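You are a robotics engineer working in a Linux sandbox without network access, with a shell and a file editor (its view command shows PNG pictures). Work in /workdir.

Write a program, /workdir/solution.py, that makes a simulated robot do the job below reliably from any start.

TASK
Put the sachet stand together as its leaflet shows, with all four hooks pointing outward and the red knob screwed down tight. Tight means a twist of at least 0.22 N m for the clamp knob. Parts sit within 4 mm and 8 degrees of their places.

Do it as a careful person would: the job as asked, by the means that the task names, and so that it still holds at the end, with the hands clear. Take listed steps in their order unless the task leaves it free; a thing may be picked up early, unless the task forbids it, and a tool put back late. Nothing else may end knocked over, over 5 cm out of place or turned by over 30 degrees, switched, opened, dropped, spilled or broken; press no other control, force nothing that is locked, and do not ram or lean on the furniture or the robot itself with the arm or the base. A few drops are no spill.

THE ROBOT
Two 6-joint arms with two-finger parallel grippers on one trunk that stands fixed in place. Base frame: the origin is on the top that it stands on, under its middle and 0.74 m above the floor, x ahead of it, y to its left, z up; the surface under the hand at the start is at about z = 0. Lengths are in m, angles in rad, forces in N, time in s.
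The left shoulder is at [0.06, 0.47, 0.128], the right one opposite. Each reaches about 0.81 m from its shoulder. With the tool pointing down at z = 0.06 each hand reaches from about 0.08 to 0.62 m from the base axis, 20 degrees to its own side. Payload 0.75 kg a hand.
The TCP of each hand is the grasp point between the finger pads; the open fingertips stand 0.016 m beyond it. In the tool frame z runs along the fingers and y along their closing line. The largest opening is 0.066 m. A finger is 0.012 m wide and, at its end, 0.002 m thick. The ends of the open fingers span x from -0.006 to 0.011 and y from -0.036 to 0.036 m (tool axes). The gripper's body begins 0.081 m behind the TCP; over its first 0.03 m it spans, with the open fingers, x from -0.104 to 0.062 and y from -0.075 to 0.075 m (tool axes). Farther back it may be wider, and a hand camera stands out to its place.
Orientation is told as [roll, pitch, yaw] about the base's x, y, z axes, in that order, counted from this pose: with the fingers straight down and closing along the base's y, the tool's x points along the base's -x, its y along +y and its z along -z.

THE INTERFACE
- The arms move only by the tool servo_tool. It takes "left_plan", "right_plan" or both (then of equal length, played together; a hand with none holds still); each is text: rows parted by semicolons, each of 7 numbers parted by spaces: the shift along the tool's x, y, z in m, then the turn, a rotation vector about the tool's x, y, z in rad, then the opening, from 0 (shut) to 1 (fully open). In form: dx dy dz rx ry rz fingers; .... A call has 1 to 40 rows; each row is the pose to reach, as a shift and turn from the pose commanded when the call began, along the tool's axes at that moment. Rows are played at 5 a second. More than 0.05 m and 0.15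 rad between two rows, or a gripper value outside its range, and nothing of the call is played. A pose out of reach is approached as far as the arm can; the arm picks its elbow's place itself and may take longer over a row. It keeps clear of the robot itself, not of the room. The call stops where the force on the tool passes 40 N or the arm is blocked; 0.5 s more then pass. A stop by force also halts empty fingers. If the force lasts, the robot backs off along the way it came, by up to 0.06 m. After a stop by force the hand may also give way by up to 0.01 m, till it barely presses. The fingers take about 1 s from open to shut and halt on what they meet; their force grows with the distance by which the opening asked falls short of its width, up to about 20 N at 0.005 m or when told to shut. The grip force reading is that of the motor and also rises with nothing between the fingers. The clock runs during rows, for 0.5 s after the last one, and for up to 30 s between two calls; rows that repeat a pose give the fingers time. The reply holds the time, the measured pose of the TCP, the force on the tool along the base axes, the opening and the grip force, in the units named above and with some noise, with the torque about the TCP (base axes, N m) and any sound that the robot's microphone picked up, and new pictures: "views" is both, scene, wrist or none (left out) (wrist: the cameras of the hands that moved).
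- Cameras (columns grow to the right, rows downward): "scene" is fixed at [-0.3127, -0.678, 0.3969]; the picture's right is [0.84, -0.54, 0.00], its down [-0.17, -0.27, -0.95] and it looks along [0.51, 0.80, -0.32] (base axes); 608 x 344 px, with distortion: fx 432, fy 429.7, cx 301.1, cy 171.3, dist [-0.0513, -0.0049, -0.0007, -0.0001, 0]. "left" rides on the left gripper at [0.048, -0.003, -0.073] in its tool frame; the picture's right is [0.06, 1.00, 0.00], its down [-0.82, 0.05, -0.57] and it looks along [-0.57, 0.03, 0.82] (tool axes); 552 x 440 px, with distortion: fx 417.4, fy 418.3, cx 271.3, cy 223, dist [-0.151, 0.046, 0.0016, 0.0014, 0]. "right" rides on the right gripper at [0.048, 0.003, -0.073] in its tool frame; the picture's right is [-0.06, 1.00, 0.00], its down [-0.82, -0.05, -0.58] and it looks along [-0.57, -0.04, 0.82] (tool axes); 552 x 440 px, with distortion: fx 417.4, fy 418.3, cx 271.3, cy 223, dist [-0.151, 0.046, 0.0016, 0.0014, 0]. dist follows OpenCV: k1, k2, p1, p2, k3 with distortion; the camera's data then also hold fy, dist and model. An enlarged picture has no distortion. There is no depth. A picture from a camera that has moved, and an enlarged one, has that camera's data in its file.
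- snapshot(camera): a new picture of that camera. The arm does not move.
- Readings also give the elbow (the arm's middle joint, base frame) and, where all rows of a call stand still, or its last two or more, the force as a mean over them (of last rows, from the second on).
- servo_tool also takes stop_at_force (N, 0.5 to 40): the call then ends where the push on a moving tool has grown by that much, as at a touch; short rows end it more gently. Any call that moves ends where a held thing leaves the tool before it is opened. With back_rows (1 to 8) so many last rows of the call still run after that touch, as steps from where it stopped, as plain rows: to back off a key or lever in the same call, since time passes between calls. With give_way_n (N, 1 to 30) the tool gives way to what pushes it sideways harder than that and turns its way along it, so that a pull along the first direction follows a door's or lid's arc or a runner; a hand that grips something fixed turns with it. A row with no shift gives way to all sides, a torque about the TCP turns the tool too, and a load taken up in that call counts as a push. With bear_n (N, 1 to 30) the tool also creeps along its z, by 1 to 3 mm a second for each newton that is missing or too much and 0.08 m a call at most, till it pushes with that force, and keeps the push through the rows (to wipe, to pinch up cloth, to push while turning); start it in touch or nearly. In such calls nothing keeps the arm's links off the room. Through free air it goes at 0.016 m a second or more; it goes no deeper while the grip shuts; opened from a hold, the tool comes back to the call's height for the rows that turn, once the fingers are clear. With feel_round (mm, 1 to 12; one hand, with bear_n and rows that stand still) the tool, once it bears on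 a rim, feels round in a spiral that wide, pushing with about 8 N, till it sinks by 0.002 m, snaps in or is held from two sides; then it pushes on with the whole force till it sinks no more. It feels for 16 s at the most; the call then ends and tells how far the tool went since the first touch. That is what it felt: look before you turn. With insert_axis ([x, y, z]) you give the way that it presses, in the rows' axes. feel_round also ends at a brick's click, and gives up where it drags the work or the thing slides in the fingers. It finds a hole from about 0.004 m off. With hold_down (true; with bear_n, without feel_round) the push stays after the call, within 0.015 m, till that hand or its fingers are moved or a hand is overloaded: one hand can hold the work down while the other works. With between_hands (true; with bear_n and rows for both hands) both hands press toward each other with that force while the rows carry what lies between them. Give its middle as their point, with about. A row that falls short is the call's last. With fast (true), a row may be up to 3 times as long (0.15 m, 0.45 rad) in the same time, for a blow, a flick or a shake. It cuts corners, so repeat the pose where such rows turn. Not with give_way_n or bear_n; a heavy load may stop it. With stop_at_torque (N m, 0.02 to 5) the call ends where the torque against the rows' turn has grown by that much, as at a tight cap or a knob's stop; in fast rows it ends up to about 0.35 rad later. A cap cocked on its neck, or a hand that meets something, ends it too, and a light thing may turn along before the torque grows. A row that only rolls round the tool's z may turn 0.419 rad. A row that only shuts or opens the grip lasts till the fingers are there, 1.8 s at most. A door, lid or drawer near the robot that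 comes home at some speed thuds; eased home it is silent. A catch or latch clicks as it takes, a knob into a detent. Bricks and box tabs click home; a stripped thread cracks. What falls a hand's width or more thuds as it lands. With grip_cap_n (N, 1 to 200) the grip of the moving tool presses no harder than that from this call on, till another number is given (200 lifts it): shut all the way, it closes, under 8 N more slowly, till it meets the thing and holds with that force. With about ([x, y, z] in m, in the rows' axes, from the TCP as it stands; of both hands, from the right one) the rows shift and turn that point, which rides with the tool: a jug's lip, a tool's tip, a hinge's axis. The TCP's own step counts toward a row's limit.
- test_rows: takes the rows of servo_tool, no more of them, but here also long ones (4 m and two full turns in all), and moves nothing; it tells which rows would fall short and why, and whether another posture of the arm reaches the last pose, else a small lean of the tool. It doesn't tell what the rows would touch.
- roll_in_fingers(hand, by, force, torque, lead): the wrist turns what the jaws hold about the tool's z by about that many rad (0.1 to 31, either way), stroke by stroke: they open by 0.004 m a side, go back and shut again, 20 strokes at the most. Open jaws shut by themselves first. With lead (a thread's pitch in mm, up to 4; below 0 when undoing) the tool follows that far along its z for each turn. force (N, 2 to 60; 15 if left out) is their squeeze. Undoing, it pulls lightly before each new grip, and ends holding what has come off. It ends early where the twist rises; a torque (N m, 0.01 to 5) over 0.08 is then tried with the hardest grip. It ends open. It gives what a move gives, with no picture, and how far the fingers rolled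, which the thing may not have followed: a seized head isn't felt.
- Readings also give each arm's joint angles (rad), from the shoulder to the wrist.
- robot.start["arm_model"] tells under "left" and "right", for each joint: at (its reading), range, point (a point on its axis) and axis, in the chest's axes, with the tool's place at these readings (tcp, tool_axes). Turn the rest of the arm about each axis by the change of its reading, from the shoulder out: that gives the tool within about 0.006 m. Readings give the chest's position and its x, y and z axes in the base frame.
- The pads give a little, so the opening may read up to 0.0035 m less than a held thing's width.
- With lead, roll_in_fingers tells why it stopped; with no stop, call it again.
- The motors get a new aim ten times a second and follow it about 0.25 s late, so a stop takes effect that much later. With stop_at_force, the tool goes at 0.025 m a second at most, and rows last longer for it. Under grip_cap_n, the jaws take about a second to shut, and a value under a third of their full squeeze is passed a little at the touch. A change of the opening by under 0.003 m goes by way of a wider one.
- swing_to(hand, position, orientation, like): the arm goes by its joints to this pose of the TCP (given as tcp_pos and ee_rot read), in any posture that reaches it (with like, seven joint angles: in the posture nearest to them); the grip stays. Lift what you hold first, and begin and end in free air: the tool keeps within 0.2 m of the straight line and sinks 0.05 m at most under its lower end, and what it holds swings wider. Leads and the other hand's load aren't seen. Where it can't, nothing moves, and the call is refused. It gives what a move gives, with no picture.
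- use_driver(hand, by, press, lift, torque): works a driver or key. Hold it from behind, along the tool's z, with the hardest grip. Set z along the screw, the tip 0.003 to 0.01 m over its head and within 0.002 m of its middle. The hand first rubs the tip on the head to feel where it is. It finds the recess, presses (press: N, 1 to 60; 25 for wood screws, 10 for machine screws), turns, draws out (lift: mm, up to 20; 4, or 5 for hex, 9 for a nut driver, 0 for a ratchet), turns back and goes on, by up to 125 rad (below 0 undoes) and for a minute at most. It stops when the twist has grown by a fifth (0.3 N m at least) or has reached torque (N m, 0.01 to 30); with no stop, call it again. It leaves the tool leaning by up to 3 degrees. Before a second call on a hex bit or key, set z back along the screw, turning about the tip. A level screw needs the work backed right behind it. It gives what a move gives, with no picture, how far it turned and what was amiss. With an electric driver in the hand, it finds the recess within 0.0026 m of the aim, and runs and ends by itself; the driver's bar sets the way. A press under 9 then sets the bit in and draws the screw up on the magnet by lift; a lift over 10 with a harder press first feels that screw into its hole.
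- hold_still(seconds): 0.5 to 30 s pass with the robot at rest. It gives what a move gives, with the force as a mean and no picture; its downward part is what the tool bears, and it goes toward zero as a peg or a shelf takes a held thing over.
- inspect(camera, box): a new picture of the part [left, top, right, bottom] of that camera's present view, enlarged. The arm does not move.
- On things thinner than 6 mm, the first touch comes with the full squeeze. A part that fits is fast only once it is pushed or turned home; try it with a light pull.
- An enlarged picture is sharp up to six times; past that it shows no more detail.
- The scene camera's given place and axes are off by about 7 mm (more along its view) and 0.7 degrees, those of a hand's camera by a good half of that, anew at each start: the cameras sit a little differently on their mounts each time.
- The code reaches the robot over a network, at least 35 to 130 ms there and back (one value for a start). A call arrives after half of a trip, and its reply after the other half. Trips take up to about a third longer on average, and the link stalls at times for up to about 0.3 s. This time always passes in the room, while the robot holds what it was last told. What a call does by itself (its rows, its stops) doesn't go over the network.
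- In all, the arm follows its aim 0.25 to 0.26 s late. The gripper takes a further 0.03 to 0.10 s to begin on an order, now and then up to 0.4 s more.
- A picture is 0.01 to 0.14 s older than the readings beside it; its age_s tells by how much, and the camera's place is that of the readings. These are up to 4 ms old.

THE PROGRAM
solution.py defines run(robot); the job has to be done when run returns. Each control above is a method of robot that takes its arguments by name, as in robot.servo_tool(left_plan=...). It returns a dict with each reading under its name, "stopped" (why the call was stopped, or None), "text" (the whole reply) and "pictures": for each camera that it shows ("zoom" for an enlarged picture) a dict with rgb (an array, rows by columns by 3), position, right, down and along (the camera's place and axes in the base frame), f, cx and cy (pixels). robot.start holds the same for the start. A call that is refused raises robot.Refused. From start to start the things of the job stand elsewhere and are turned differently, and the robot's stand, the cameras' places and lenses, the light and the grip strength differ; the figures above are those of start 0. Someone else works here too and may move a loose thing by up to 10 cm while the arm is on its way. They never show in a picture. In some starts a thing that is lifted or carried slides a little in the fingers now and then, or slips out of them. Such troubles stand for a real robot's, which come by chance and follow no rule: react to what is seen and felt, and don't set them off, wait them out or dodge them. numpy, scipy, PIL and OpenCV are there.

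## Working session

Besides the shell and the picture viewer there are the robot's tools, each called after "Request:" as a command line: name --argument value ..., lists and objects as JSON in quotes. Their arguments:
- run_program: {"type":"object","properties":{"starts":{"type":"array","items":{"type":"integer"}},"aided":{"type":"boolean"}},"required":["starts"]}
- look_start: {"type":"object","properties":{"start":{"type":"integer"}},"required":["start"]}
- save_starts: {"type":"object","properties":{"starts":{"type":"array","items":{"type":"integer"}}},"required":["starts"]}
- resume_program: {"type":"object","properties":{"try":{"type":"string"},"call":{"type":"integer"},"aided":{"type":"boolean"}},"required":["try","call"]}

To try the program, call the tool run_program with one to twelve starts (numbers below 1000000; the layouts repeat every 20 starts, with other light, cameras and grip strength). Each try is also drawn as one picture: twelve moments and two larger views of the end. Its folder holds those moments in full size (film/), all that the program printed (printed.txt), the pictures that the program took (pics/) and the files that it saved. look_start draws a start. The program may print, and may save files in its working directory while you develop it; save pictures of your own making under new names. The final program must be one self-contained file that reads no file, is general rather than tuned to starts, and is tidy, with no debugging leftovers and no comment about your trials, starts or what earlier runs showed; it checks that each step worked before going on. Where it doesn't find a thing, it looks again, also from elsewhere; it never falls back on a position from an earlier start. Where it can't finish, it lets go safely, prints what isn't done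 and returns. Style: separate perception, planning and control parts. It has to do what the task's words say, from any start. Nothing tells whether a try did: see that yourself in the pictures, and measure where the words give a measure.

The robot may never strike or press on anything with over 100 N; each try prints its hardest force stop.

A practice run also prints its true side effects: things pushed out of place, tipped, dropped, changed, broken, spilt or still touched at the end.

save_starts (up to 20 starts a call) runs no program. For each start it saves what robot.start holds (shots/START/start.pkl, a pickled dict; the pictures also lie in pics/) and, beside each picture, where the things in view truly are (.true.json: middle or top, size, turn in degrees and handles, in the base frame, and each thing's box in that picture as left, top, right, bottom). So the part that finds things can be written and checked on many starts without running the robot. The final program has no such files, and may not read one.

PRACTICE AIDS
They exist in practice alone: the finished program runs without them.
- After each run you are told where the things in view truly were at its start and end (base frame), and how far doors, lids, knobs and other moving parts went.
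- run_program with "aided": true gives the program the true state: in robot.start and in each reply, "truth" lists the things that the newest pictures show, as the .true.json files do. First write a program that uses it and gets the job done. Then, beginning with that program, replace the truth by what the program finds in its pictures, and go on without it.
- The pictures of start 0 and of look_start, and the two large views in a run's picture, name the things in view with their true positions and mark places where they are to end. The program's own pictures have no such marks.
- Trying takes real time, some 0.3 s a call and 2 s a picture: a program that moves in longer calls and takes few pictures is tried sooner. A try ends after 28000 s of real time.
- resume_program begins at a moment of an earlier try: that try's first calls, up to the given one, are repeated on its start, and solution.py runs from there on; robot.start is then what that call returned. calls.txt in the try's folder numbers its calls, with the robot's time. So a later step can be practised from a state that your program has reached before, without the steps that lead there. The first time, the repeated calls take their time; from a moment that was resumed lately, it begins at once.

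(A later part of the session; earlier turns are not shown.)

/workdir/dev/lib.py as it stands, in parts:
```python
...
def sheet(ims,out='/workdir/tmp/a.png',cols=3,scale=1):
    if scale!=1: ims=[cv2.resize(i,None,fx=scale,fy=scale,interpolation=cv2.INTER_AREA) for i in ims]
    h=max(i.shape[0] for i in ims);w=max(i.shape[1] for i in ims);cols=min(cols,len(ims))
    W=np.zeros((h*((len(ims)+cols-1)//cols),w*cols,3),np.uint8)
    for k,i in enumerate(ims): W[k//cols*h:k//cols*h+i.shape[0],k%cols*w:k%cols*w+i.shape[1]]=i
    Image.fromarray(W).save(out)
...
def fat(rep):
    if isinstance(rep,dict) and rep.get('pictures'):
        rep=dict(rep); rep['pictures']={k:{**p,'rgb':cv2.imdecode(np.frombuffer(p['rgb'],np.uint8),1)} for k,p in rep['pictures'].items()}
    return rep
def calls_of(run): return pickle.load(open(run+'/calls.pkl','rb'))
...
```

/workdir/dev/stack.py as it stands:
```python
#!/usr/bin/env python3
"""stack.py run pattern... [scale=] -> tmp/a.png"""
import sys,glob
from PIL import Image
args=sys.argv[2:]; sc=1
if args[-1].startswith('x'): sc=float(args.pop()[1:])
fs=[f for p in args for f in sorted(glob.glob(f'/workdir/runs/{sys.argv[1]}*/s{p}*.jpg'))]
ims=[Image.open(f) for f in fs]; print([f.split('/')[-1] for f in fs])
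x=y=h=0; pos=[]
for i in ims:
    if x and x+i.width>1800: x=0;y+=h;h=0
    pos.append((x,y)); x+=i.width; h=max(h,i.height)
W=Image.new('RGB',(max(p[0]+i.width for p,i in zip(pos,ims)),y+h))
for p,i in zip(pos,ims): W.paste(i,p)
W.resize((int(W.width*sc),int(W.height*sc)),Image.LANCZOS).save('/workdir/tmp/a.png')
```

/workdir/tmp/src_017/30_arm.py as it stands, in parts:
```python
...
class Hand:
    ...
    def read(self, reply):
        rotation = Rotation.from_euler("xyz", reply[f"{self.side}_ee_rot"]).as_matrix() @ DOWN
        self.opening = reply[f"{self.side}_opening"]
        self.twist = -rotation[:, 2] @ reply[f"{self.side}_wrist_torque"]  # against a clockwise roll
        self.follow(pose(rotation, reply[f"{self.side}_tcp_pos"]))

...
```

```bash
cd /workdir && python3 - <<'E' 2>&1 | cut -c1-260
exec(open('/workdir/dev/lib.py').read())
C=calls_of('runs/018_start6')
for k in range(52,64):
    n,kw,r=C[k]; T=[t for t in r.get('truth',[]) if 'post' in t['name']] if isinstance(r.get('truth'),list) else []
    print(k,n,kw.get('camera',''),len(kw.get('left_plan','').split(';')),r.get('left_tcp_pos'),r.get('left_opening'),r.get('left_finger_force'),r.get('left_force'),r.get('stopped'),[(t['centre'],t.get('tilt')) for t in T])
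ims=[]
for k in range(55,62):
    if C[k][2].get('pictures'):
        ims+=[p['rgb'] for p in fat(C[k][2])['pictures'].values()]
sheet(ims[:3],cols=3,scale=.9)
E
```

```text
52 servo_tool  6 [0.4363, 0.1474, 0.131] 0.0339 0.1 [3.4, -2.3, -4.3] None [([0.444, 0.145, 0.092], 0)]
53 servo_tool  2 [0.4362, 0.1477, 0.1317] 0.0152 33.5 [1.0, 0.3, 0.5] None [([0.444, 0.145, 0.092], 0)]
54 servo_tool  5 [0.4361, 0.1482, 0.164] 0.0103 32.4 [0.2, 1.3, -7.0] None [([0.443, 0.145, 0.092], 0)]
55 hold_still  1 [0.4361, 0.1482, 0.1646] 0.0104 33.2 [0.4, -0.9, -6.5] None [([0.443, 0.145, 0.092], 1)]
56 inspect scene 1 None None None None None [([0.443, 0.145, 0.092], 1)]
57 inspect right 1 None None None None None [([0.443, 0.145, 0.093], 1)]
58 snapshot left 1 None None None None None [([0.443, 0.145, 0.093], 1)]
59 hold_still  1 [0.4361, 0.148, 0.1654] 0.0104 32.7 [0.5, -0.7, -6.1] None [([0.443, 0.145, 0.093], 1)]
60 inspect scene 1 None None None None None [([0.443, 0.145, 0.093], 1)]
61 inspect right 1 None None None None None [([0.443, 0.145, 0.093], 1)]
62 snapshot left 1 None None None None None [([0.443, 0.145, 0.093], 1)]
63 servo_tool  15 [0.3941, 0.2299, 0.1849] 0.0071 33.2 [-10.5, 6.6, -2.8] stopped in row 8 (left hand): the force on the tool passed its limit at 40 N (the readings are from after the stop); the commanded pose is now the measured one [([0.401, 0.231, 0.098], 1
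```

View /workdir/tmp/a.png

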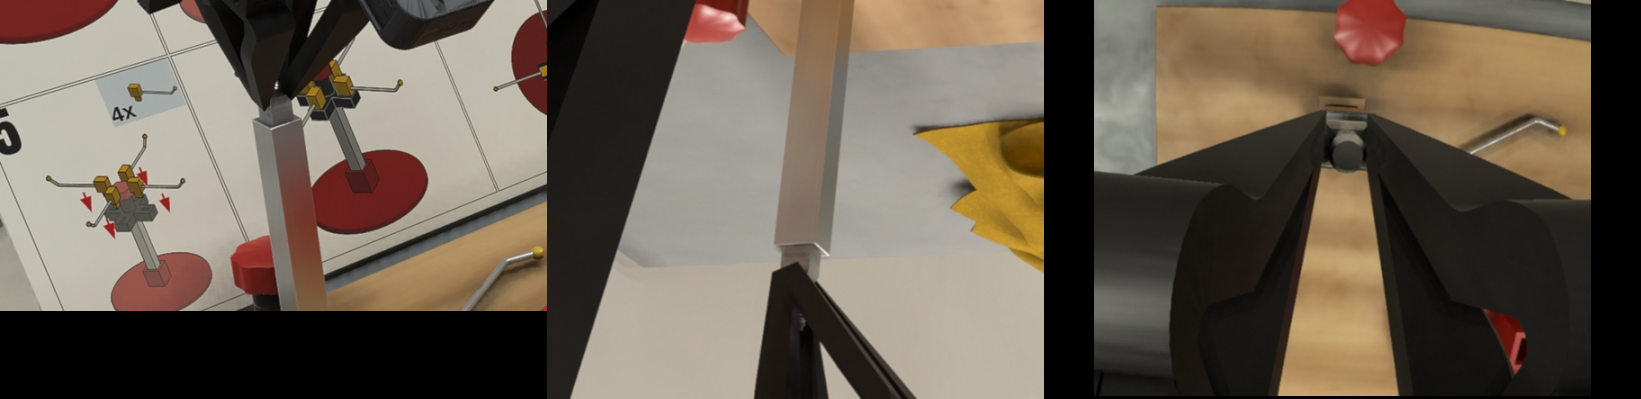

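```bash
cd /workdir && sed -n '/^\[250.*plan/,/^\[326/p' runs/018_start0/log.txt | grep "miss\|load\|closed\|SETB\|pass\|seat\|study hook" | cut -c1-110 | head -40; sed -n '/^\[374.*plan/,/^\[412.*SETB/p' runs/018_start15/log.txt | grep -v "fix\|CHECK" | tail -12 | cut -c1-110; python3 dev/stack.py 018_start0 "28[0-9]*load" "291*" x0.8
```

```text
[254 476.6]    study hook 2 [0.84]
[259 483.2]    study hook 3 [0.78]
[261 486.8] closed left 2.4 4.0
[266 490.0]    study hook 2 [0.67, 0.71, 0.57]
[266 490.0] load hook [-0.3 -0.  -0.5 -2.3  0.2  0.1]
[272 513.2]    study hook 2 [0.72, 0.6, 0.66]
[272 513.2] load hook [ 0.6 -0.2  0.2 -0.  -0.1  0.5]
[272 513.2] miss [ 9.7 -0.4 27.5] [-0.2 -0.4 -0. ]
[280 525.6]    study hook 2 [0.73, 0.46, 0.65]
[280 525.6] load hook [-0.3 -0.  -0.  -0.4 -0.6  0.3]
[280 525.6] miss [ 0.2  0.2 18.9] [-0.6  0.  -0.7]
[286 536.3]    study hook 30 [0.59, 0.49, 0.45]
[286 536.3] load hook [  1.    0.3  -0.8   9.8  -3.6 -12.5]
[286 536.3] miss [-0.7  0.4 14.5] [17.2  6.  -2.3]
[291 560.6]    study hook 40 [0.49, 0.4, 0.27]
[291 560.6] SETBACK the hook is not seen in the hand
[296 580.9]    study hook 34 [0.8, 0.6, 0.35]
[296 580.9] load hook [-0.2 -0.3  0.9 -7.2  3.8  9.7]
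[301 593.8]    study hook 2 [0.69, 0.6, 0.67]
[301 593.8] load hook [-0.5 -0.   0.   0.3 -0.1  0.9]
[301 593.8] miss [ 9.5  0.4 26.7] [-0.3 -0.8  0.1]
[307 602.5]    study hook 2 [0.74, 0.37, 0.66]
[307 602.5] load hook [-0.4  0.   0.2 -0.2 -0.5  0.1]
[307 602.5] miss [-0.5  0.8 19.1] [-0.1 -0.3 -0.8]
[314 612.7]    study hook 2 [0.66, 0.39, 0.66]
[314 612.7] load hook [-0.1 -0.   0.  -0.1  0.1  0.1]
[314 612.7] miss [ 0.4 -0.4 18.8] [-0.1  0.2  0.4]
[320 623.0]    study hook 2 [0.65, 0.5, 0.6]
[320 623.0] load hook [ 1.1 -0.1 -0.4  0.4 -0.1 -0.5]
[320 623.0] miss [ 0.9 -0.1  0.2] [ 0.7  0.2 -0.5]
[392 749.7] load hook [ 0.3 -0.5  0.4 -1.5  0.1 -1.9]
[392 749.7] pass on 33 [22,0,5|0.0,0.0,-1.0|x+1.0]
[397 765.4]    study hook 2 [0.5, 0.79, 0.53]
[397 765.4] load hook [-0.2  0.  -0.4  0.9  1.  -0.2]
[401 773.2]    study hook 2 [0.78]
[401 773.2] follow hook [ 0.2  1.1 -2.5 -1.3 -0.2 -0.7]
[404 777.9]    settled left [-0.1  0.1  1.7 -3.3 -1.2  1.6]
[406 779.0]    study hook 2 [0.84]
[406 779.0] follow hook [-1.5  0.5 -2.6  0.3 -1.4  0.3]
[410 785.8]    settled left [1.  0.1 0.4 1.7 4.6 7. ]
[411 787.0] closed left 9.2 4.0
[412 788.2] SETBACK the fingers missed the hook
['s280_34_load.jpg', 's286_35_load.jpg', 's291_36_unseen.jpg']
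```

```bash
cd /workdir && wc -l src/*.py && cat src/80_task.py
```

```text
    22 src/00_head.py
    92 src/10_geometry.py
   116 src/20_shapes.py
    89 src/25_parts.py
   158 src/30_arm.py
    41 src/35_world.py
   378 src/40_vision.py
   308 src/45_eyes.py
   415 src/50_planning.py
   144 src/70_control.py
   431 src/80_task.py
  2194 total

# ======================================================================================
# The job: moving about and handling the parts
# ======================================================================================

# Poses of the left hand, mirrored for the right: place, the camera's heading, the tool's lean and where it leans to.
WATCH_POSE = ((0.24, 0.34, 0.29), -88, 26, -88)
SURVEY_POSES = [((0.22, 0.33, 0.3), -70, 0, 0), ((0.33, 0.16, 0.29), 70, 28, -50), ((0.27, 0.14, 0.28), -70, 14, -30),
                ((0.2, 0.16, 0.28), -115, 15, -150), ((0.27, 0.3, 0.29), 175, 8, 60), WATCH_POSE]
LAST_LOOK = 0.02  # how far short of a grasp a hand checks its aim


def viewpoint(hand, place, yaw, lean, towards):
    mirror = np.sign(hand.shoulder[1])
    axis = np.cross(turn(Z, mirror * towards * DEG)[:3, 0], Z)
    return shift(np.multiply(place, (1, mirror, 1))) @ turn(axis, lean * DEG) @ turn(Z, mirror * yaw * DEG) @ pose(DOWN)


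class Handling:
    def __init__(self, robot):
        self.world = World(robot.start)
        self.eyes = Eyes(robot, self.world)
        self.planner = Planner(self.world)
        self.arms = {hand: Arm(robot, hand, self.world.hands) for hand in self.world.hands}

    def move(self, hand, tool):
        self.arms[hand].leave()
        hand.correct(IDENTITY)
        self.arms[hand].travel(self.planner.route(hand, hand.joints(tool)), 0.6 if hand.load else 1.0)

    def park(self, hand):
        tool = viewpoint(hand, *WATCH_POSE)
        if distance(hand.tool, tool) > 0.03:
            self.move(hand, tool)
        if not hand.load and self.arms[hand].opening < FULL_OPENING:
            self.arms[hand].set_fingers(FULL_OPENING)

    def park_both(self):
        for hand in self.world.hands:
            self.park(hand)

    def tour(self):
        """Go to each of the survey poses and yield the hand and its view."""
        for hand in self.world.hands:
            for place in SURVEY_POSES:
                self.move(hand, viewpoint(hand, *place))
                self.eyes.steady()
                yield hand, self.eyes.view(hand)

    def survey(self):
        """Calibrate the arms and the cameras on the board, and find the parts."""
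        world, eyes = self.world, self.eyes
        calibration = Calibration(world, eyes.scene_camera)
        for hand in world.hands:
            calibration.add_fingers(hand, eyes.lenses[hand.side])
            self.move(hand, viewpoint(hand, *SURVEY_POSES[0]))
        view = eyes.view()
        view.camera = eyes.scene_camera
        find_furniture(world, view)
        calibration.add(view)
        for hand, view in self.tour():
            calibration.add(view, hand)
        log("offsets", [(hand.offsets.angles / DEG).round(1) for hand in world.hands])  #D
        for part in (*world.hooks, world.knob, world.hub):
            search(world, part, calibration.views, calibration.views)
        shot(calibration.views, world.things(), world.things(), "survey")  #D

    def spot(self, part, new_views, views):
        """Search the new views for a loose part, and check a doubtful find in enlarged pictures."""
        if CONVINCING - 0.15 < search(self.world, part, new_views, views, CONVINCING - 0.15) < SURE:
            close = self.eyes.close_views(part.centre, 1.3 * part.shape.radius + 0.02, (None, *self.world.hands))
            search(self.world, part, close, close, CONVINCING + 0.05)
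        return part.frame is not None

    def find(self, part):
        """Look for a loose part from where the hands rest, then from all around."""
        self.park_both()
        views = self.eyes.wide_views()
        if not self.spot(part, views, views):
            for _, view in self.tour():
                views.append(view)
                if self.spot(part, [view], views):
                    break
            else:
                search(self.world, part, views, views)
        shot(views, [part], self.world.things(), "find")  #D
        self.park_both()

    def take(self, hand, part, grasp, sigma=ON_TABLE):
        """Go to a part, correct the aim by eye on the way in and grip it."""
        arm = self.arms[hand]
        self.move(hand, part.frame @ grasp.frame @ shift(-STAND_OFF * Z))
        arm.set_fingers(FULL_OPENING)
        arm.way_out = hand.tool
        for back, speed, within in ((LAST_LOOK, 0.5, (1.5, 2.5)), (0.0, 0.25, (0.9, 0.9))):
            self.eyes.follow_part(part, hand, sigma)
            tool = part.frame @ grasp.frame @ shift(-back * Z)
            if back:
                arm.set_fingers(grasp.opening)
            arm.glide(tool, speed)
            arm.settle(tool, within=within, tries=3)
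        arm.set_fingers(0)
        log("closed", hand.side, round(hand.opening * 1e3, 1), round(grasp.width * 1e3, 1))  #D
        if not grasp.grips(hand.opening):
            arm.set_fingers(grasp.opening)
            raise Setback(f"the fingers missed the {part.kind.name}")
        offset = twist_of(inv(hand.tool) @ part.frame @ grasp.frame) * (1, 0, 1, 0, 1, 0)
        hand.load, hand.grasp, hand.grip = part, grasp, frame_of(offset) @ inv(grasp.frame)

    def let_go(self, hand):
        arm = self.arms[hand]
        hand.load, arm.way_out = None, hand.tool @ shift(-STAND_OFF * Z)
        arm.set_fingers(hand.grasp.opening)
        arm.leave()

    def pick(self, hand, part, grasp):
        self.park(self.world.other(hand))
        self.take(hand, part, grasp)
        self.arms[hand].way_out = shift(LIFT) @ hand.tool
        self.arms[hand].leave()
        self.eyes.follow_load(hand)

    def hand_over(self, giver, grasp, tool):
        taker, part = self.world.other(giver), giver.load
        self.park(taker)
        self.move(giver, tool)
        self.eyes.follow_load(giver)
        giver.load = None
        try:
            self.take(taker, part, grasp, IN_OTHER_HAND)
        except Setback:
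            giver.load, part.frame = part, giver.tool @ giver.grip
            self.planner.doubt(taker, grasp)
            raise
        self.arms[taker].way_out = None
        self.let_go(giver)
        self.eyes.follow_load(taker)
        self.park(giver)

    def set_down(self, hand, finishes):
        """Lay a load down, from as low as its hold allows, where it can best be taken up again."""
        arm, part = self.arms[hand], hand.load
        self.park(self.world.other(hand))
        for drop in (0, 6 * MM, 15 * MM, 30 * MM):
            frame = self.planner.resting_place(hand, finishes, drop)
            if frame is not None:
                break
        else:
            raise Setback(f"there is no place to put the {part.kind.name} down")
        self.move(hand, shift(LIFT + drop * Z) @ frame @ inv(hand.grip))
        with contextlib.suppress(Setback):
            self.eyes.follow_load(hand)
        arm.way_out, tool = hand.tool, shift(drop * Z) @ frame @ inv(hand.grip)
        arm.glide(shift(8 * MM * Z) @ tool, 0.25)
        arm.settle(shift(8 * MM * Z) @ tool, within=(2, 1.5), tries=2)
        arm.glide(shift(-2 * MM * Z) @ tool, 0.1, free=False)
        self.let_go(hand)
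        part.frame = self.world.rested(part.kind, part.frame)


# ======================================================================================
# The job: building parts in
# ======================================================================================

MOST_STEPS = 70
STROKE = 5.5  # how far the wrist turns the knob with one grip
TIGHT, TIGHT_ENOUGH = 0.38, 0.3  # readings of the twist, which include the wrist's friction
WRIST_STIFFNESS = 12.8  # N m per rad


class Insertion:
    """Takes the part in a hand into a seat on its parent."""

    def __init__(self, handling, hand, parent, seat):
        self.handling, self.hand, self.parent, self.seat = handling, hand, parent, seat
        self.arm, self.part, self.joint = handling.arms[hand], hand.load, JOINTS[hand.load.kind]

    def tool(self, offset):
        """The hand's pose with the part at an offset from its seat."""
        tool = self.parent.frame @ self.seat @ shift(offset) @ inv(self.hand.grip)
        return self.hand.eased(tool, apply(self.hand.grip, self.joint.tip))

    def look(self):
        """Where the part's tip truly is, counted from where it has to end."""
        self.handling.eyes.follow_load(self.hand, self.joint.tip)
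        log("miss", ((apply(inv(self.parent.frame @ self.seat) @ self.part.frame, self.joint.tip) - self.joint.tip) * 1e3).round(1), tw(inv(self.parent.frame @ self.seat) @ self.part.frame)[3:])  #D
        return apply(inv(self.parent.frame @ self.seat) @ self.part.frame, self.joint.tip) - self.joint.tip

    def line_up(self):
        self.look()
        for _ in range(4):
            self.arm.settle(self.tool(self.joint.start), apply(self.hand.grip, self.joint.tip), (0.5, 1.2), 5)
            miss = self.look() - self.joint.start
            if np.hypot(*miss[:2]) < 0.9 * MM and miss[2] < 2.5 * MM:
                break

    def sink(self):
        """Lower the part until it is home; tells whether it got there."""
        self.arm.glide(self.tool(self.joint.start - 10 * MM * Z), 0.08, free=False)
        for push in (2 * MM, 5 * MM, 9 * MM):
            self.arm.glide(self.tool(-push * Z), 0.15, free=False)
            height = self.look()[2]
            if height < 0.7 * self.joint.seated or height > self.joint.entry - 3 * MM:
                break
        return height < self.joint.seated

    def run(self):
        self.handling.park(self.handling.world.other(self.hand))
        self.handling.move(self.hand, self.tool(self.joint.hover))
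        for _ in range(3):
            self.arm.way_out = self.tool(self.joint.hover)
            self.line_up()
            if self.sink():
                return
            self.arm.glide(self.tool(self.joint.start + 4 * MM * Z), 0.15)
        raise Setback(f"the {self.part.kind.name} does not go home")


class Threading(Insertion):
    """Sets the knob on the stud with the wrist wound back, so that the first stroke catches the thread."""

    def run(self):
        roll = self.hand.roll(self.hand.joints(self.tool(0 * Z)))
        self.seat = self.seat @ turn(Z, roll + STROKE / 2)
        super().run()
        self.arm.roll(STROKE)


class Job(Handling):
    def next_step(self):
        """The parts that come next in the leaflet, their parent and the seats that are still free."""
        world = self.world
        for part, parent in ((world.post, world.foot), (world.hub, world.post), (world.knob, world.hub)):
            if not part.parent:
                return [part], parent, JOINTS[part.kind].seats
        taken = [id(hook.seat) for hook in world.hooks if hook.parent]
        return ([hook for hook in world.hooks if not hook.parent], world.hub,
                [seat for seat in JOINTS[HOOK].seats if id(seat) not in taken])

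    def confirm(self, hand, part, parent):
        """Count a part as built in if it is seen in its seat, and as loose if not."""
        joint = JOINTS[part.kind]
        miss = self.eyes.follow_seated(hand, part, parent, joint.entry)
        sits = miss is not None and miss[2] < joint.seated and np.hypot(*miss[:2]) < 2.5 * MM and np.hypot(*miss[3:5]) < 7 * DEG
        part.parent = parent if sits else None
        self.planner.daring *= not sits
        return sits

    def deliver(self, hand, parent, seats):
        """Build a hand's load in, or else pass it on to a hold that allows that."""
        part = hand.load
        if part.kind is HOOK and any(seat is part.seat for seat in seats):
            seats = [part.seat]
        goals = [parent.frame @ seat for seat in seats]
        choice = self.planner.placing(hand, goals)
        if choice is None:
            finishes = self.planner.final_costs(part, goals)
            meeting = self.planner.meeting(hand, finishes)
            log("pass on", len(finishes), meeting and gname(meeting[0]))  #D
            if meeting:
                self.hand_over(hand, *meeting)
            else:
                self.set_down(hand, finishes)
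            return
        part.seat = seats[choice]
        (Threading if part.kind is KNOB else Insertion)(self, hand, parent, part.seat).run()
        self.let_go(hand)
        if not self.confirm(hand, part, parent):
            raise Setback(f"the {part.kind.name} is not seen in its seat")

    def knob_gap(self, hand):
        """Measure how far the knob stands above the hub."""
        knob, hub = self.world.knob, self.world.hub
        if self.eyes.follow_seated(hand, knob, hub, 4 * MM) is None:
            raise Setback("the knob is not seen on the stud")
        seen = inv(hub.frame) @ knob.frame
        knob.seat = shift(seen[2, 3] * Z) @ turn(Z, heading(seen[:, 0]))
        log("knob gap", round((seen[2, 3] - HUB_HALF) * 1e3, 1))  #D
        return seen[2, 3] - HUB_HALF

    def turn_home(self, hand, gap):
        """One stroke on the knob, in small steps where it nears the hub; tells whether it has come tight."""
        arm = self.arms[hand]
        free_run = np.clip((gap - 0.4 * MM) / THREAD_PITCH * 2 * np.pi, 0, STROKE)
        twists = []
        for angle in [free_run] + [0.15] * int((STROKE - free_run) / 0.15):
            arm.roll(angle)
            twists.append(hand.twist)
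            if hand.twist > TIGHT or sum(twist > TIGHT_ENOUGH for twist in twists) > 3:
                log("twists", np.round(twists, 2))  #D
                return True
        log("twists", np.round(twists, 2))  #D
        return False

    def centre_play(self, hand):
        """Tightening leaves the post against one side of its socket; ease it back without loosening the knob."""
        self.arms[hand].roll(-hand.twist / WRIST_STIFFNESS)
        for _ in range(3):
            if hand.twist > -0.04:
                self.arms[hand].roll(-1.5 * DEG)
                log("back", round(hand.twist, 2))  #D

    def tighten(self):
        world, knob = self.world, self.world.knob
        hand, grasp = self.planner.screwing()
        arm, gaps = self.arms[hand], []
        self.park(world.other(hand))
        self.move(hand, knob.frame @ grasp.frame @ shift(-STAND_OFF * Z))
        arm.way_out = hand.tool
        while len(gaps) < 4 or gaps[-1] < gaps[-4] - THREAD_PITCH / 2:
            arm.set_fingers(0.9 * FULL_OPENING)
            arm.roll(-STROKE / 2 - hand.roll(arm.present_aim()))
            gaps.append(self.knob_gap(hand))
            axis, height = world.hub.frame[:3, 2], grasp.frame[2, 3]
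            tool = pose(aligning(hand.tool[:3, 2], -axis)[:3, :3] @ hand.tool[:3, :3], apply(knob.frame, height * Z))
            arm.way_out = tool @ shift(-STAND_OFF * Z)
            if distance(hand.tool, tool) > 0.01:
                arm.glide(tool, 0.3)
            arm.settle(tool, 0 * Z, (0.8, 1.5), 3)
            arm.set_fingers(0)
            if not grasp.grips(hand.opening):
                break
            hand.load, hand.grasp, hand.grip = knob, grasp, inv(hand.tool) @ knob.frame
            try:
                arm.glide(shift(-5 * MM * Z) @ hand.tool, 0.2, free=False)
                world.knob_tight = self.turn_home(hand, gaps[-1]) and gaps[-1] < 2 * THREAD_PITCH
                if world.knob_tight:
                    self.centre_play(hand)
                    break
            finally:
                hand.load, arm.way_out = None, hand.tool @ shift(-STAND_OFF * Z)
                arm.set_fingers(0.9 * FULL_OPENING)
        arm.set_fingers(0.9 * FULL_OPENING)
        arm.leave()
        if not world.knob_tight:
            self.planner.doubt(hand, grasp)
            raise Setback("the knob does not come tight")
        self.knob_gap(hand)

    def advance(self):
        """Do the next thing that the state of the work calls for."""
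        world = self.world
        if world.knob.parent and not world.knob_tight:
            self.tighten()
            return
        parts, parent, seats = self.next_step()
        for hand in world.hands:
            if hand.load:
                self.deliver(hand, parent, seats)
                return
        for part in parts:
            if part.frame is None and part.searches < 2:
                part.searches += 1
                if part.seat is not None:
                    self.park_both()
                    if any(self.confirm(hand, part, parent) for hand in world.hands):
                        return
                if part.frame is None:
                    self.find(part)
                return
        parts = [part for part in parts if part.frame is not None]
        if not parts:
            raise Impasse("a part cannot be found")
        part, (hand, grasp), choice = self.planner.next_pick(parts, [parent.frame @ seat for seat in seats])
        part.searches, part.seat = 0, None
        try:
            self.pick(hand, part, grasp)
        except Setback:
            self.planner.doubt(hand, grasp)
            raise
        part.seat = seats[choice]

    def recover(self):
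        """Get the hands clear and find out what they still hold."""
        for hand in self.world.hands:
            self.arms[hand].leave()
        for hand in self.world.hands:
            if hand.load:
                try:
                    self.eyes.follow_load(hand)
                except Setback:
                    part = hand.load
                    if hand.grasp.grips(hand.opening):
                        self.set_down(hand, {})
                    hand.load = part.frame = None

    def review(self):
        """Look at the finished stand from where the hands rest; a hook that has left its slot counts as loose again."""
        self.park_both()
        for hook in self.world.hooks:
            any(self.confirm(hand, hook, self.world.hub) for hand in self.world.hands)

    def assemble(self):
        self.survey()
        troubled = False
        for _ in range(MOST_STEPS):
            checkpoint(self, "step")  #D
            try:
                if troubled:
                    troubled = False
                    self.recover()
                if self.world.undone():
                    self.advance()
                else:
                    self.review()
                    if not self.world.undone():
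                        return
            except Setback as setback:
                log("SETBACK", setback)  #D
                troubled = True

    def withdraw(self):
        """Put down what is still held and take the hands away."""
        for hand in self.world.hands:
            try:
                if hand.load:
                    self.set_down(hand, {})
                self.park(hand)
            except Setback as setback:
                print(f"The {hand.side} hand could not withdraw: {setback}.")


def run(robot):
    job = Job(robot)
    try:
        job.assemble()
    except (Setback, Impasse) as reason:
        print(f"Giving up: {reason}.")
    job.withdraw()
    if job.world.undone():
        print(f"Not done: {', '.join(job.world.undone())}.")
```

```bash
cd /workdir && cat src/45_eyes.py
```

```text
# ======================================================================================
# Perception: finding the things
# ======================================================================================

WORK_AREA = ((-0.09, 0.52), (-0.42, 0.43))
FLAT = spread((30, 30, 0.2), (0.1, 0.1, 10))
RESTING = spread((20, 20, 2.5), (6, 6, 20))


def grid(xs, ys, step):
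    return [np.array([x, y, 0]) for x in np.arange(*xs, step) for y in np.arange(*ys, step)]


def in_work_area(point):
    return all(low < number < high for number, (low, high) in zip(point, WORK_AREA))


def slide(view, body, reach, blockers=(), step=5.0, coarse=2):
    """Shift a body on its level, by up to reach in m, to where a view shows it best; returns the score."""
    outline = view.outline(body, blockers, step)
    if len(outline.points) < 8:
        return 0.0
    middle = apply(body.frame, outline.points.mean(0))
    pixels, score = best_shift([outline], reach * view.scale(middle), coarse)
    body.frame = shift(view.on_level(view.pixels(middle) + pixels, middle[2])[0] - middle) @ body.frame
    return score * np.sqrt(len(outline.points))


def aim_camera(view, bodies, reach, rolls=(0,), coarse=2):
    """Turn a camera, by up to reach in pixels, to where its picture shows the bodies best."""
    start, tries = view.camera.frame, []
    for roll in rolls:
        view.camera.frame = start @ turn(Z, roll * DEG)
        pixels, score = best_shift([view.outline(body, bodies, 3 + coarse) for body in bodies], reach, coarse)
        tries.append((score, view.camera.frame @ aligning(np.r_[pixels / view.focal, 1], Z)))
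    view.camera.frame = max(tries, key=lambda found: found[0])[1]


def best_fit(part, frames, views, blockers, sigma=RESTING):
    """Fit a part from each of some poses, leave it at the one that the views bear out best and return its outlines."""
    tries = []
    for frame in frames:
        part.frame = frame
        showing = [view for view in views if view.shows(apply(frame, part.shape.probes[::7]), border=0).any()]
        outlines = fit([(view, part) for view in showing], [Tie(part, sigma)], blockers, (6, 4, 3, 2), 4)
        tries.append((evidence(outlines), support(outlines), part.frame))
    _, share, part.frame = max(tries, key=lambda found: found[0])
    return share


def likeliest(part, frames, view, reach, blockers, count=4, step=5.0):
    """The poses, out of many and after sliding them, that agree best with a view."""
    tries = []
    for part.frame in frames:
        tries.append((slide(view, part, reach, blockers, step, 3), part.frame))
    return [frame for _, frame in sorted(tries, key=lambda found: -found[0])[:count]]


def patches(view, paint):
    """Middles and areas, in pixels, of the patches of a paint."""
    mask = (view.tint[..., paint - 1] > 0.6).astype(np.uint8) & view.unscreened()
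    _, _, stats, middles = cv2.connectedComponentsWithStats(cv2.morphologyEx(mask, cv2.MORPH_OPEN, np.ones((3, 3))))
    return zip(middles[1:], stats[1:, cv2.CC_STAT_AREA])


def leads(world, kind, views):
    """Where to search for a kind of thing, best first: a view, places in it and how far around each."""
    if kind.paint == PLAIN:
        places = np.array(grid(*WORK_AREA, 0.06))
        found = [(view, places[view.shows(places + 0.02 * Z, world.things(), 0)], 0.036) for view in views]
        return sorted(found, key=lambda lead: -len(lead[1]) * lead[0].scale(world.foot.centre) ** 2)
    found = []
    for view in views:
        for middle, area in patches(view, kind.paint):
            place = view.on_level(middle, 0.045 if kind is KNOB else 0.02)[0]
            if in_work_area(place) and 80 < area / (view.scale(place) * MM) ** 2 < 2500:
                found.append((area, (view, [place], 0.03)))
    return [lead for _, lead in sorted(found, key=lambda lead: -lead[0])]


def search(world, part, new_views, views, least=CONVINCING):
    """Find a loose part anywhere in some of the views; returns how well all of them bear the find out.

    The part's pose is None if that is less than least.
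    """
    kind, part.frame = part.kind, None
    blockers = world.things()
    known = [Body(body.shape, body.frame, 2 * MM) for body in world.things(world.board)]
    yaws = [turn(Z, yaw) for yaw in np.arange(0, kind.period, 6.5 * MM / kind.shape.radius)]
    best = least, None
    for view, places, reach in leads(world, kind, new_views):
        if kind.paint != PLAIN and not view.shows(view.on_level(view.pixels(places), 0.0), known, 0)[0]:
            continue
        frames = [shift(*place[:2], world.level(place)) @ yaw @ stance
                  for place in places for yaw in yaws for stance in kind.stances]
        frames = likeliest(part, frames, view, reach, blockers, 12)
        frames[3:] = likeliest(part, [world.rested(kind, frame) for frame in frames], view, 0.015, blockers)
        share = best_fit(part, frames, views, blockers)
        if share > 0.35:
            share = best_fit(part, [part.frame, world.rested(kind, part.frame)], views, blockers)
        log("search", kind.name, round(share, 2), tw(part.frame))  #D
        if share > best[0] and in_work_area(part.centre) and all(distance(part.frame, body.frame) > 0.01 for body in blockers):
            best = share, part.frame
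        part.frame = None
        if best[0] > SURE:
            break
    part.frame = best[1]
    return best[0]


def find_furniture(world, view):
    """First, rough places of the foot, the board and the leaflet."""
    rough = spread((30, 30, 8), (0.7, 0.7, 5))
    for part in (world.foot, world.board, world.leaflet):
        height = 0.0 if part is world.leaflet else BOARD_HEIGHT
        places = np.array(grid((0.1, 0.46), (-0.2, 0.21), 0.05))
        if part is world.leaflet:
            places = np.array(grid((0.25, 0.36), (-0.1, 0.11), 0.05)) + world.board.frame[:3, 3] * (1, 1, 0)
        frames = [shift(place + height * Z) for place in places]
        blockers = world.things()
        share = best_fit(part, likeliest(part, frames, view, 0.04, blockers, step=7), [view], blockers, rough)
        part.frame = shift(*part.frame[:2, 3], height) @ turn(Z, heading(part.frame[:, 0]))
        log(part.kind.name, round(share, 2), tw(part.frame))  #D
    world.post.frame = world.board.frame @ POST_HOLDER


class Calibration:
    """Pictures of the board, from which the joints' offsets and the cameras' true places are worked out."""

    def __init__(self, world, scene_camera):
        self.world = world
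        self.views, self.finger_sights = [], []
        self.ties = [Tie(scene_camera, spread(8, 0.7))]
        for hand in world.hands:
            self.ties += [OffsetTie(hand), Tie(hand.mount, spread(4, 0.35))]

    def add_fingers(self, hand, picture):
        """A camera's mount shows in where it sees its own fingertips."""
        view, tips = View(picture, hand.mount), Body(fingertip_outline(hand.opening), np.eye(4))
        tie, tries = Tie(hand.mount, spread(4, 0.35)), []
        for depth in np.arange(-14, 15, 4) * MM:
            hand.mount.frame = tie.frame @ shift(depth * Z)
            pixels, score = best_shift([view.outline(tips, step=3)], 40)
            tries.append((score, hand.mount.frame @ shift(*-pixels / view.scale(FINGERTIP), 0)))
        hand.mount.frame = max(tries, key=lambda found: found[0])[1]
        outlines = fit([(view, tips)], [tie], step=3)
        log("fingers", hand.side, round(support(outlines), 2), tw(inv(tie.frame) @ hand.mount.frame))  #D
        self.finger_sights.append((view, tips))

    def add(self, view, hand=None):
        """Lay a view on the landmarks and work all out anew; a view that does not show them is left out."""
        world = self.world
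        loose = [world.board, world.foot, world.post, world.leaflet]
        landmarks = [TRUNK_BASE, *loose]
        ties = self.ties + ([ArmTie(view.camera, hand, spread(0.4, 0.06))] if hand else [])
        before = [(subject, copy.copy(vars(subject))) for subject in [tie.subject for tie in ties] + loose]
        if hand:
            aim_camera(view, landmarks, 70, (-3, 0, 3), 4)
        sights = [(seen, body) for seen in [view, *self.views] for body in landmarks] + self.finger_sights
        standing = [Tie(part, FLAT) for part in loose] + [Tie(world.post, spread(0.7, 3), world.board, POST_HOLDER)]
        outlines = fit(sights, ties + standing, world.things(), (12, 7, 4, 2, 2), 7)
        log("view", hand and hand.side, [round(support([o]), 2) for o in outlines[:5]], round(support(outlines[:4]), 2))  #D
        if hand and support(outlines[:len(landmarks)]) < 0.45:
            for subject, state in before:
                vars(subject).update(state)
            return False
        self.views.append(view)
        self.ties = ties
        return True



# ======================================================================================
# Perception: keeping track
# ======================================================================================

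RESTING_CAMERA, WORKING_CAMERA = spread(1.5, 0.2), spread(3, 0.7)
IN_HAND, SLID = spread((2.5, 0.7, 2.5), (3, 5, 2)), spread((7, 1, 7), (15, 25, 8))
ON_TABLE, IN_OTHER_HAND = spread((4, 4, 1.5), (3, 3, 6)), spread(4, 2.5)
PLAY = {FOOT: spread((1.5, 1.5, 0.3), (0.1, 0.1, 2)), POST: spread((0.3, 0.3, 0.6), (1, 1, 2)), HUB: spread(0.4, (1, 1, 3)),
        KNOB: spread((0.5, 0.5, 0.6), (1, 1, 15)), HOOK: spread(0.4, (2, 2, 3))}


class Eyes:
    """Takes pictures and brings the world up to date with them."""

    def __init__(self, robot, world):
        self.robot, self.world = robot, world
        self.lenses = robot.start["pictures"]
        self.scene_camera = Body(None, camera_frame(self.lenses["scene"]))

    def steady(self):
        reply = self.robot.hold_still(seconds=0.5)
        for hand in self.world.hands:
            hand.read(reply)

    def view(self, hand=None, around=None, radius=0.075):
        """A new view from a hand, else from the scene camera; enlarged around a point, or None if that is out of sight."""
        name = hand.side if hand else "scene"
        camera = Body(None, hand.tool @ hand.mount.frame if hand else self.scene_camera.frame)
        screens = [body for other in self.world.hands if other is not hand for body in other.bodies()]
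        riders = [body for body in hand.bodies() if body.shape not in (HOUSING, CAMERA_CASE)] if hand else []
        if around is None:
            return View(self.robot.snapshot(camera=name)["pictures"][name], camera, screens, riders)
        wide = View(self.lenses[name], camera, screens, riders)
        if not wide.shows(around + 0.4 * radius * np.r_[np.eye(3), -np.eye(3)], [TRUNK_BASE, TRUNK], 8).any():
            return None
        half = min(radius * wide.scale(around) / wide.size[1], 0.49) * wide.size
        middle = np.clip(wide.pixels(around)[0], half, wide.size - half)
        window = np.r_[middle - half, middle + half].astype(int).tolist()
        picture = self.robot.inspect(camera=name, box=window)["pictures"]["zoom"]
        nominal = hand.nominal_tool(hand.q) @ hand.nominal_mount if hand else camera_frame(self.lenses[name])
        camera.frame = camera.frame @ pose(nominal[:3, :3].T @ camera_frame(picture)[:3, :3])
        return View(picture, camera, screens, riders)

    def wide_views(self):
        self.steady()
        return [self.view(hand) for hand in (None, *self.world.hands)]

    def close_views(self, point, radius, hands):
        return [view for view in (self.view(hand, point, radius) for hand in hands) if view]

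    def studied(self, hand, point, radius, enlarge):
        """Views of a point from the side and, last, from a hand; with ties that let their cameras be a little off."""
        self.steady()
        sides = self.close_views(point, radius, (None, self.world.other(hand)))
        own = enlarge and self.view(hand, point, radius) or self.view(hand)
        return {**{view: Tie(view.camera, RESTING_CAMERA) for view in sides}, own: Tie(own.camera, WORKING_CAMERA)}

    def lay_on_stand(self, cameras, without=None):
        """A study in which the cameras are measured against the stand, whose parts have some play."""
        foot, *others = stand = [part for part in self.world.stand() if part is not without]
        upright = shift(*foot.frame[:2, 3], BOARD_HEIGHT) @ turn(Z, heading(foot.frame[:, 0]))
        play = [Tie(foot, PLAY[FOOT], frame=upright), *(Tie(part, PLAY[part.kind], part.parent, part.seat) for part in others)]
        study = Study(self.world.things(), [*cameras.values(), *play])
        for view, tie in cameras.items():
            study.add([view], stand, [tie] if study.outlines else [tie, *play], 8)
        if not study.outlines:
            shot(list(cameras), stand, self.world.things(), "lost")  #D
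            self.find_stand()
            raise Setback("the stand is not where it was")
        return study

    def find_stand(self):
        stand, foot, before = self.world.stand(), self.world.foot, self.world.foot.frame
        views, blockers = self.wide_views(), self.world.things(*stand)
        frames = [shift(step) @ before for step in grid((-0.1, 0.11), (-0.1, 0.11), 0.05)]
        frames = [frame @ turn(Z, yaw * DEG) for frame in likeliest(foot, frames, views[0], 0.04, blockers, 2, 7)
                  for yaw in range(-30, 31, 10)]
        if best_fit(foot, frames, views, blockers, FLAT) < CONVINCING:
            foot.frame = before
        log("stand moved", tw(inv(before) @ foot.frame))  #D
        for part in stand[1:]:
            part.frame = foot.frame @ inv(before) @ part.frame

    def conclude(self, study, hand, cameras, label=""):
        """Finish a study and correct the hand's pose by what it shows of the hand's camera."""
        study.polish()
        tie = list(cameras.values())[-1]
        hand.correct(tie.subject.frame @ inv(tie.frame) @ hand.fix)
        shot(list(cameras), list({outline.body for outline in study.outlines}), study.blockers, label)  #D
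        log("   fix", hand.side, tw(inv(hand.tool_at(hand.q)) @ hand.fix @ hand.tool), [tw(inv(tie.frame) @ tie.subject.frame) for tie in cameras.values()][:-1])  #D

    def follow_part(self, part, hand, sigma):
        """Correct the pose of a part that a hand is about to take, and that should be about where it was."""
        self.steady()
        before, view = part.frame, self.view(hand)
        study = Study(self.world.things())
        seen = study.add([view], [part], [Tie(part, sigma)], 12)
        log("follow", part.kind.name, tw(inv(before) @ part.frame))  #D
        shot([view], [part], self.world.things(), "follow")  #D
        if not seen:
            search(self.world, part, [view], [view], SURE)
        if not seen or distance(before, part.frame) > 0.015:
            raise Setback(f"the {part.kind.name} is not where it was")

    def follow_load(self, hand, tip=None):
        """Measure how a hand holds its load, which may have slid; with its tip near the stand, also against that."""
        part = hand.load
        cameras = self.studied(hand, part.centre if tip is None else apply(part.frame, tip), 0.075, False)
        if not hand.grasp.grips(hand.opening):
            raise Setback(f"the {part.kind.name} has left the hand")
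        study = Study(self.world.things(), cameras.values()) if tip is None else self.lay_on_stand(cameras)
        camera, held = list(cameras)[-1].camera, inv(hand.mount.frame) @ hand.grip
        pads = inv(hand.grip) @ shift(FINGERTIP - 4 * MM * Z)
        part.frame = camera.frame @ held
        firm, slid = ([Tie(part, sigma, camera, held, pads)] for sigma in (IN_HAND, SLID))
        if not study.add(list(cameras), [part], firm, 10, slid):
            shot(list(cameras), [part], study.blockers, "unseen")  #D
            raise Setback(f"the {part.kind.name} is not seen in the hand")
        study.polish()
        log("load", part.kind.name, tw(inv(pads) @ inv(held) @ inv(camera.frame) @ part.frame @ pads))  #D
        hand.grip = hand.mount.frame @ inv(camera.frame) @ part.frame
        self.conclude(study, hand, cameras, "load")

    def follow_seated(self, hand, part, parent, leeway):
        """How far a part that may be up to leeway high or low is from its seat; None if it is not seen there."""
        cameras = self.studied(hand, apply(parent.frame @ part.seat, part.shape.centre), max(0.075, 1.4 * part.shape.radius), True)
        study = self.lay_on_stand(cameras, part)
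        part.frame = parent.frame @ part.seat
        tie = Tie(part, PLAY[part.kind] + spread((0.5, 0.5, leeway / 2 / MM), 1), parent, part.seat)
        if not study.add(list(cameras), [part], [tie], 16):
            shot(list(cameras), [part], study.blockers, "unseen")  #D
            part.frame = part.parent = None
            return None
        self.conclude(study, hand, cameras, "seat")
        log("seat", part.kind.name, tw(inv(parent.frame @ part.seat) @ part.frame))  #D
        return twist_of(inv(parent.frame @ part.seat) @ part.frame)
```

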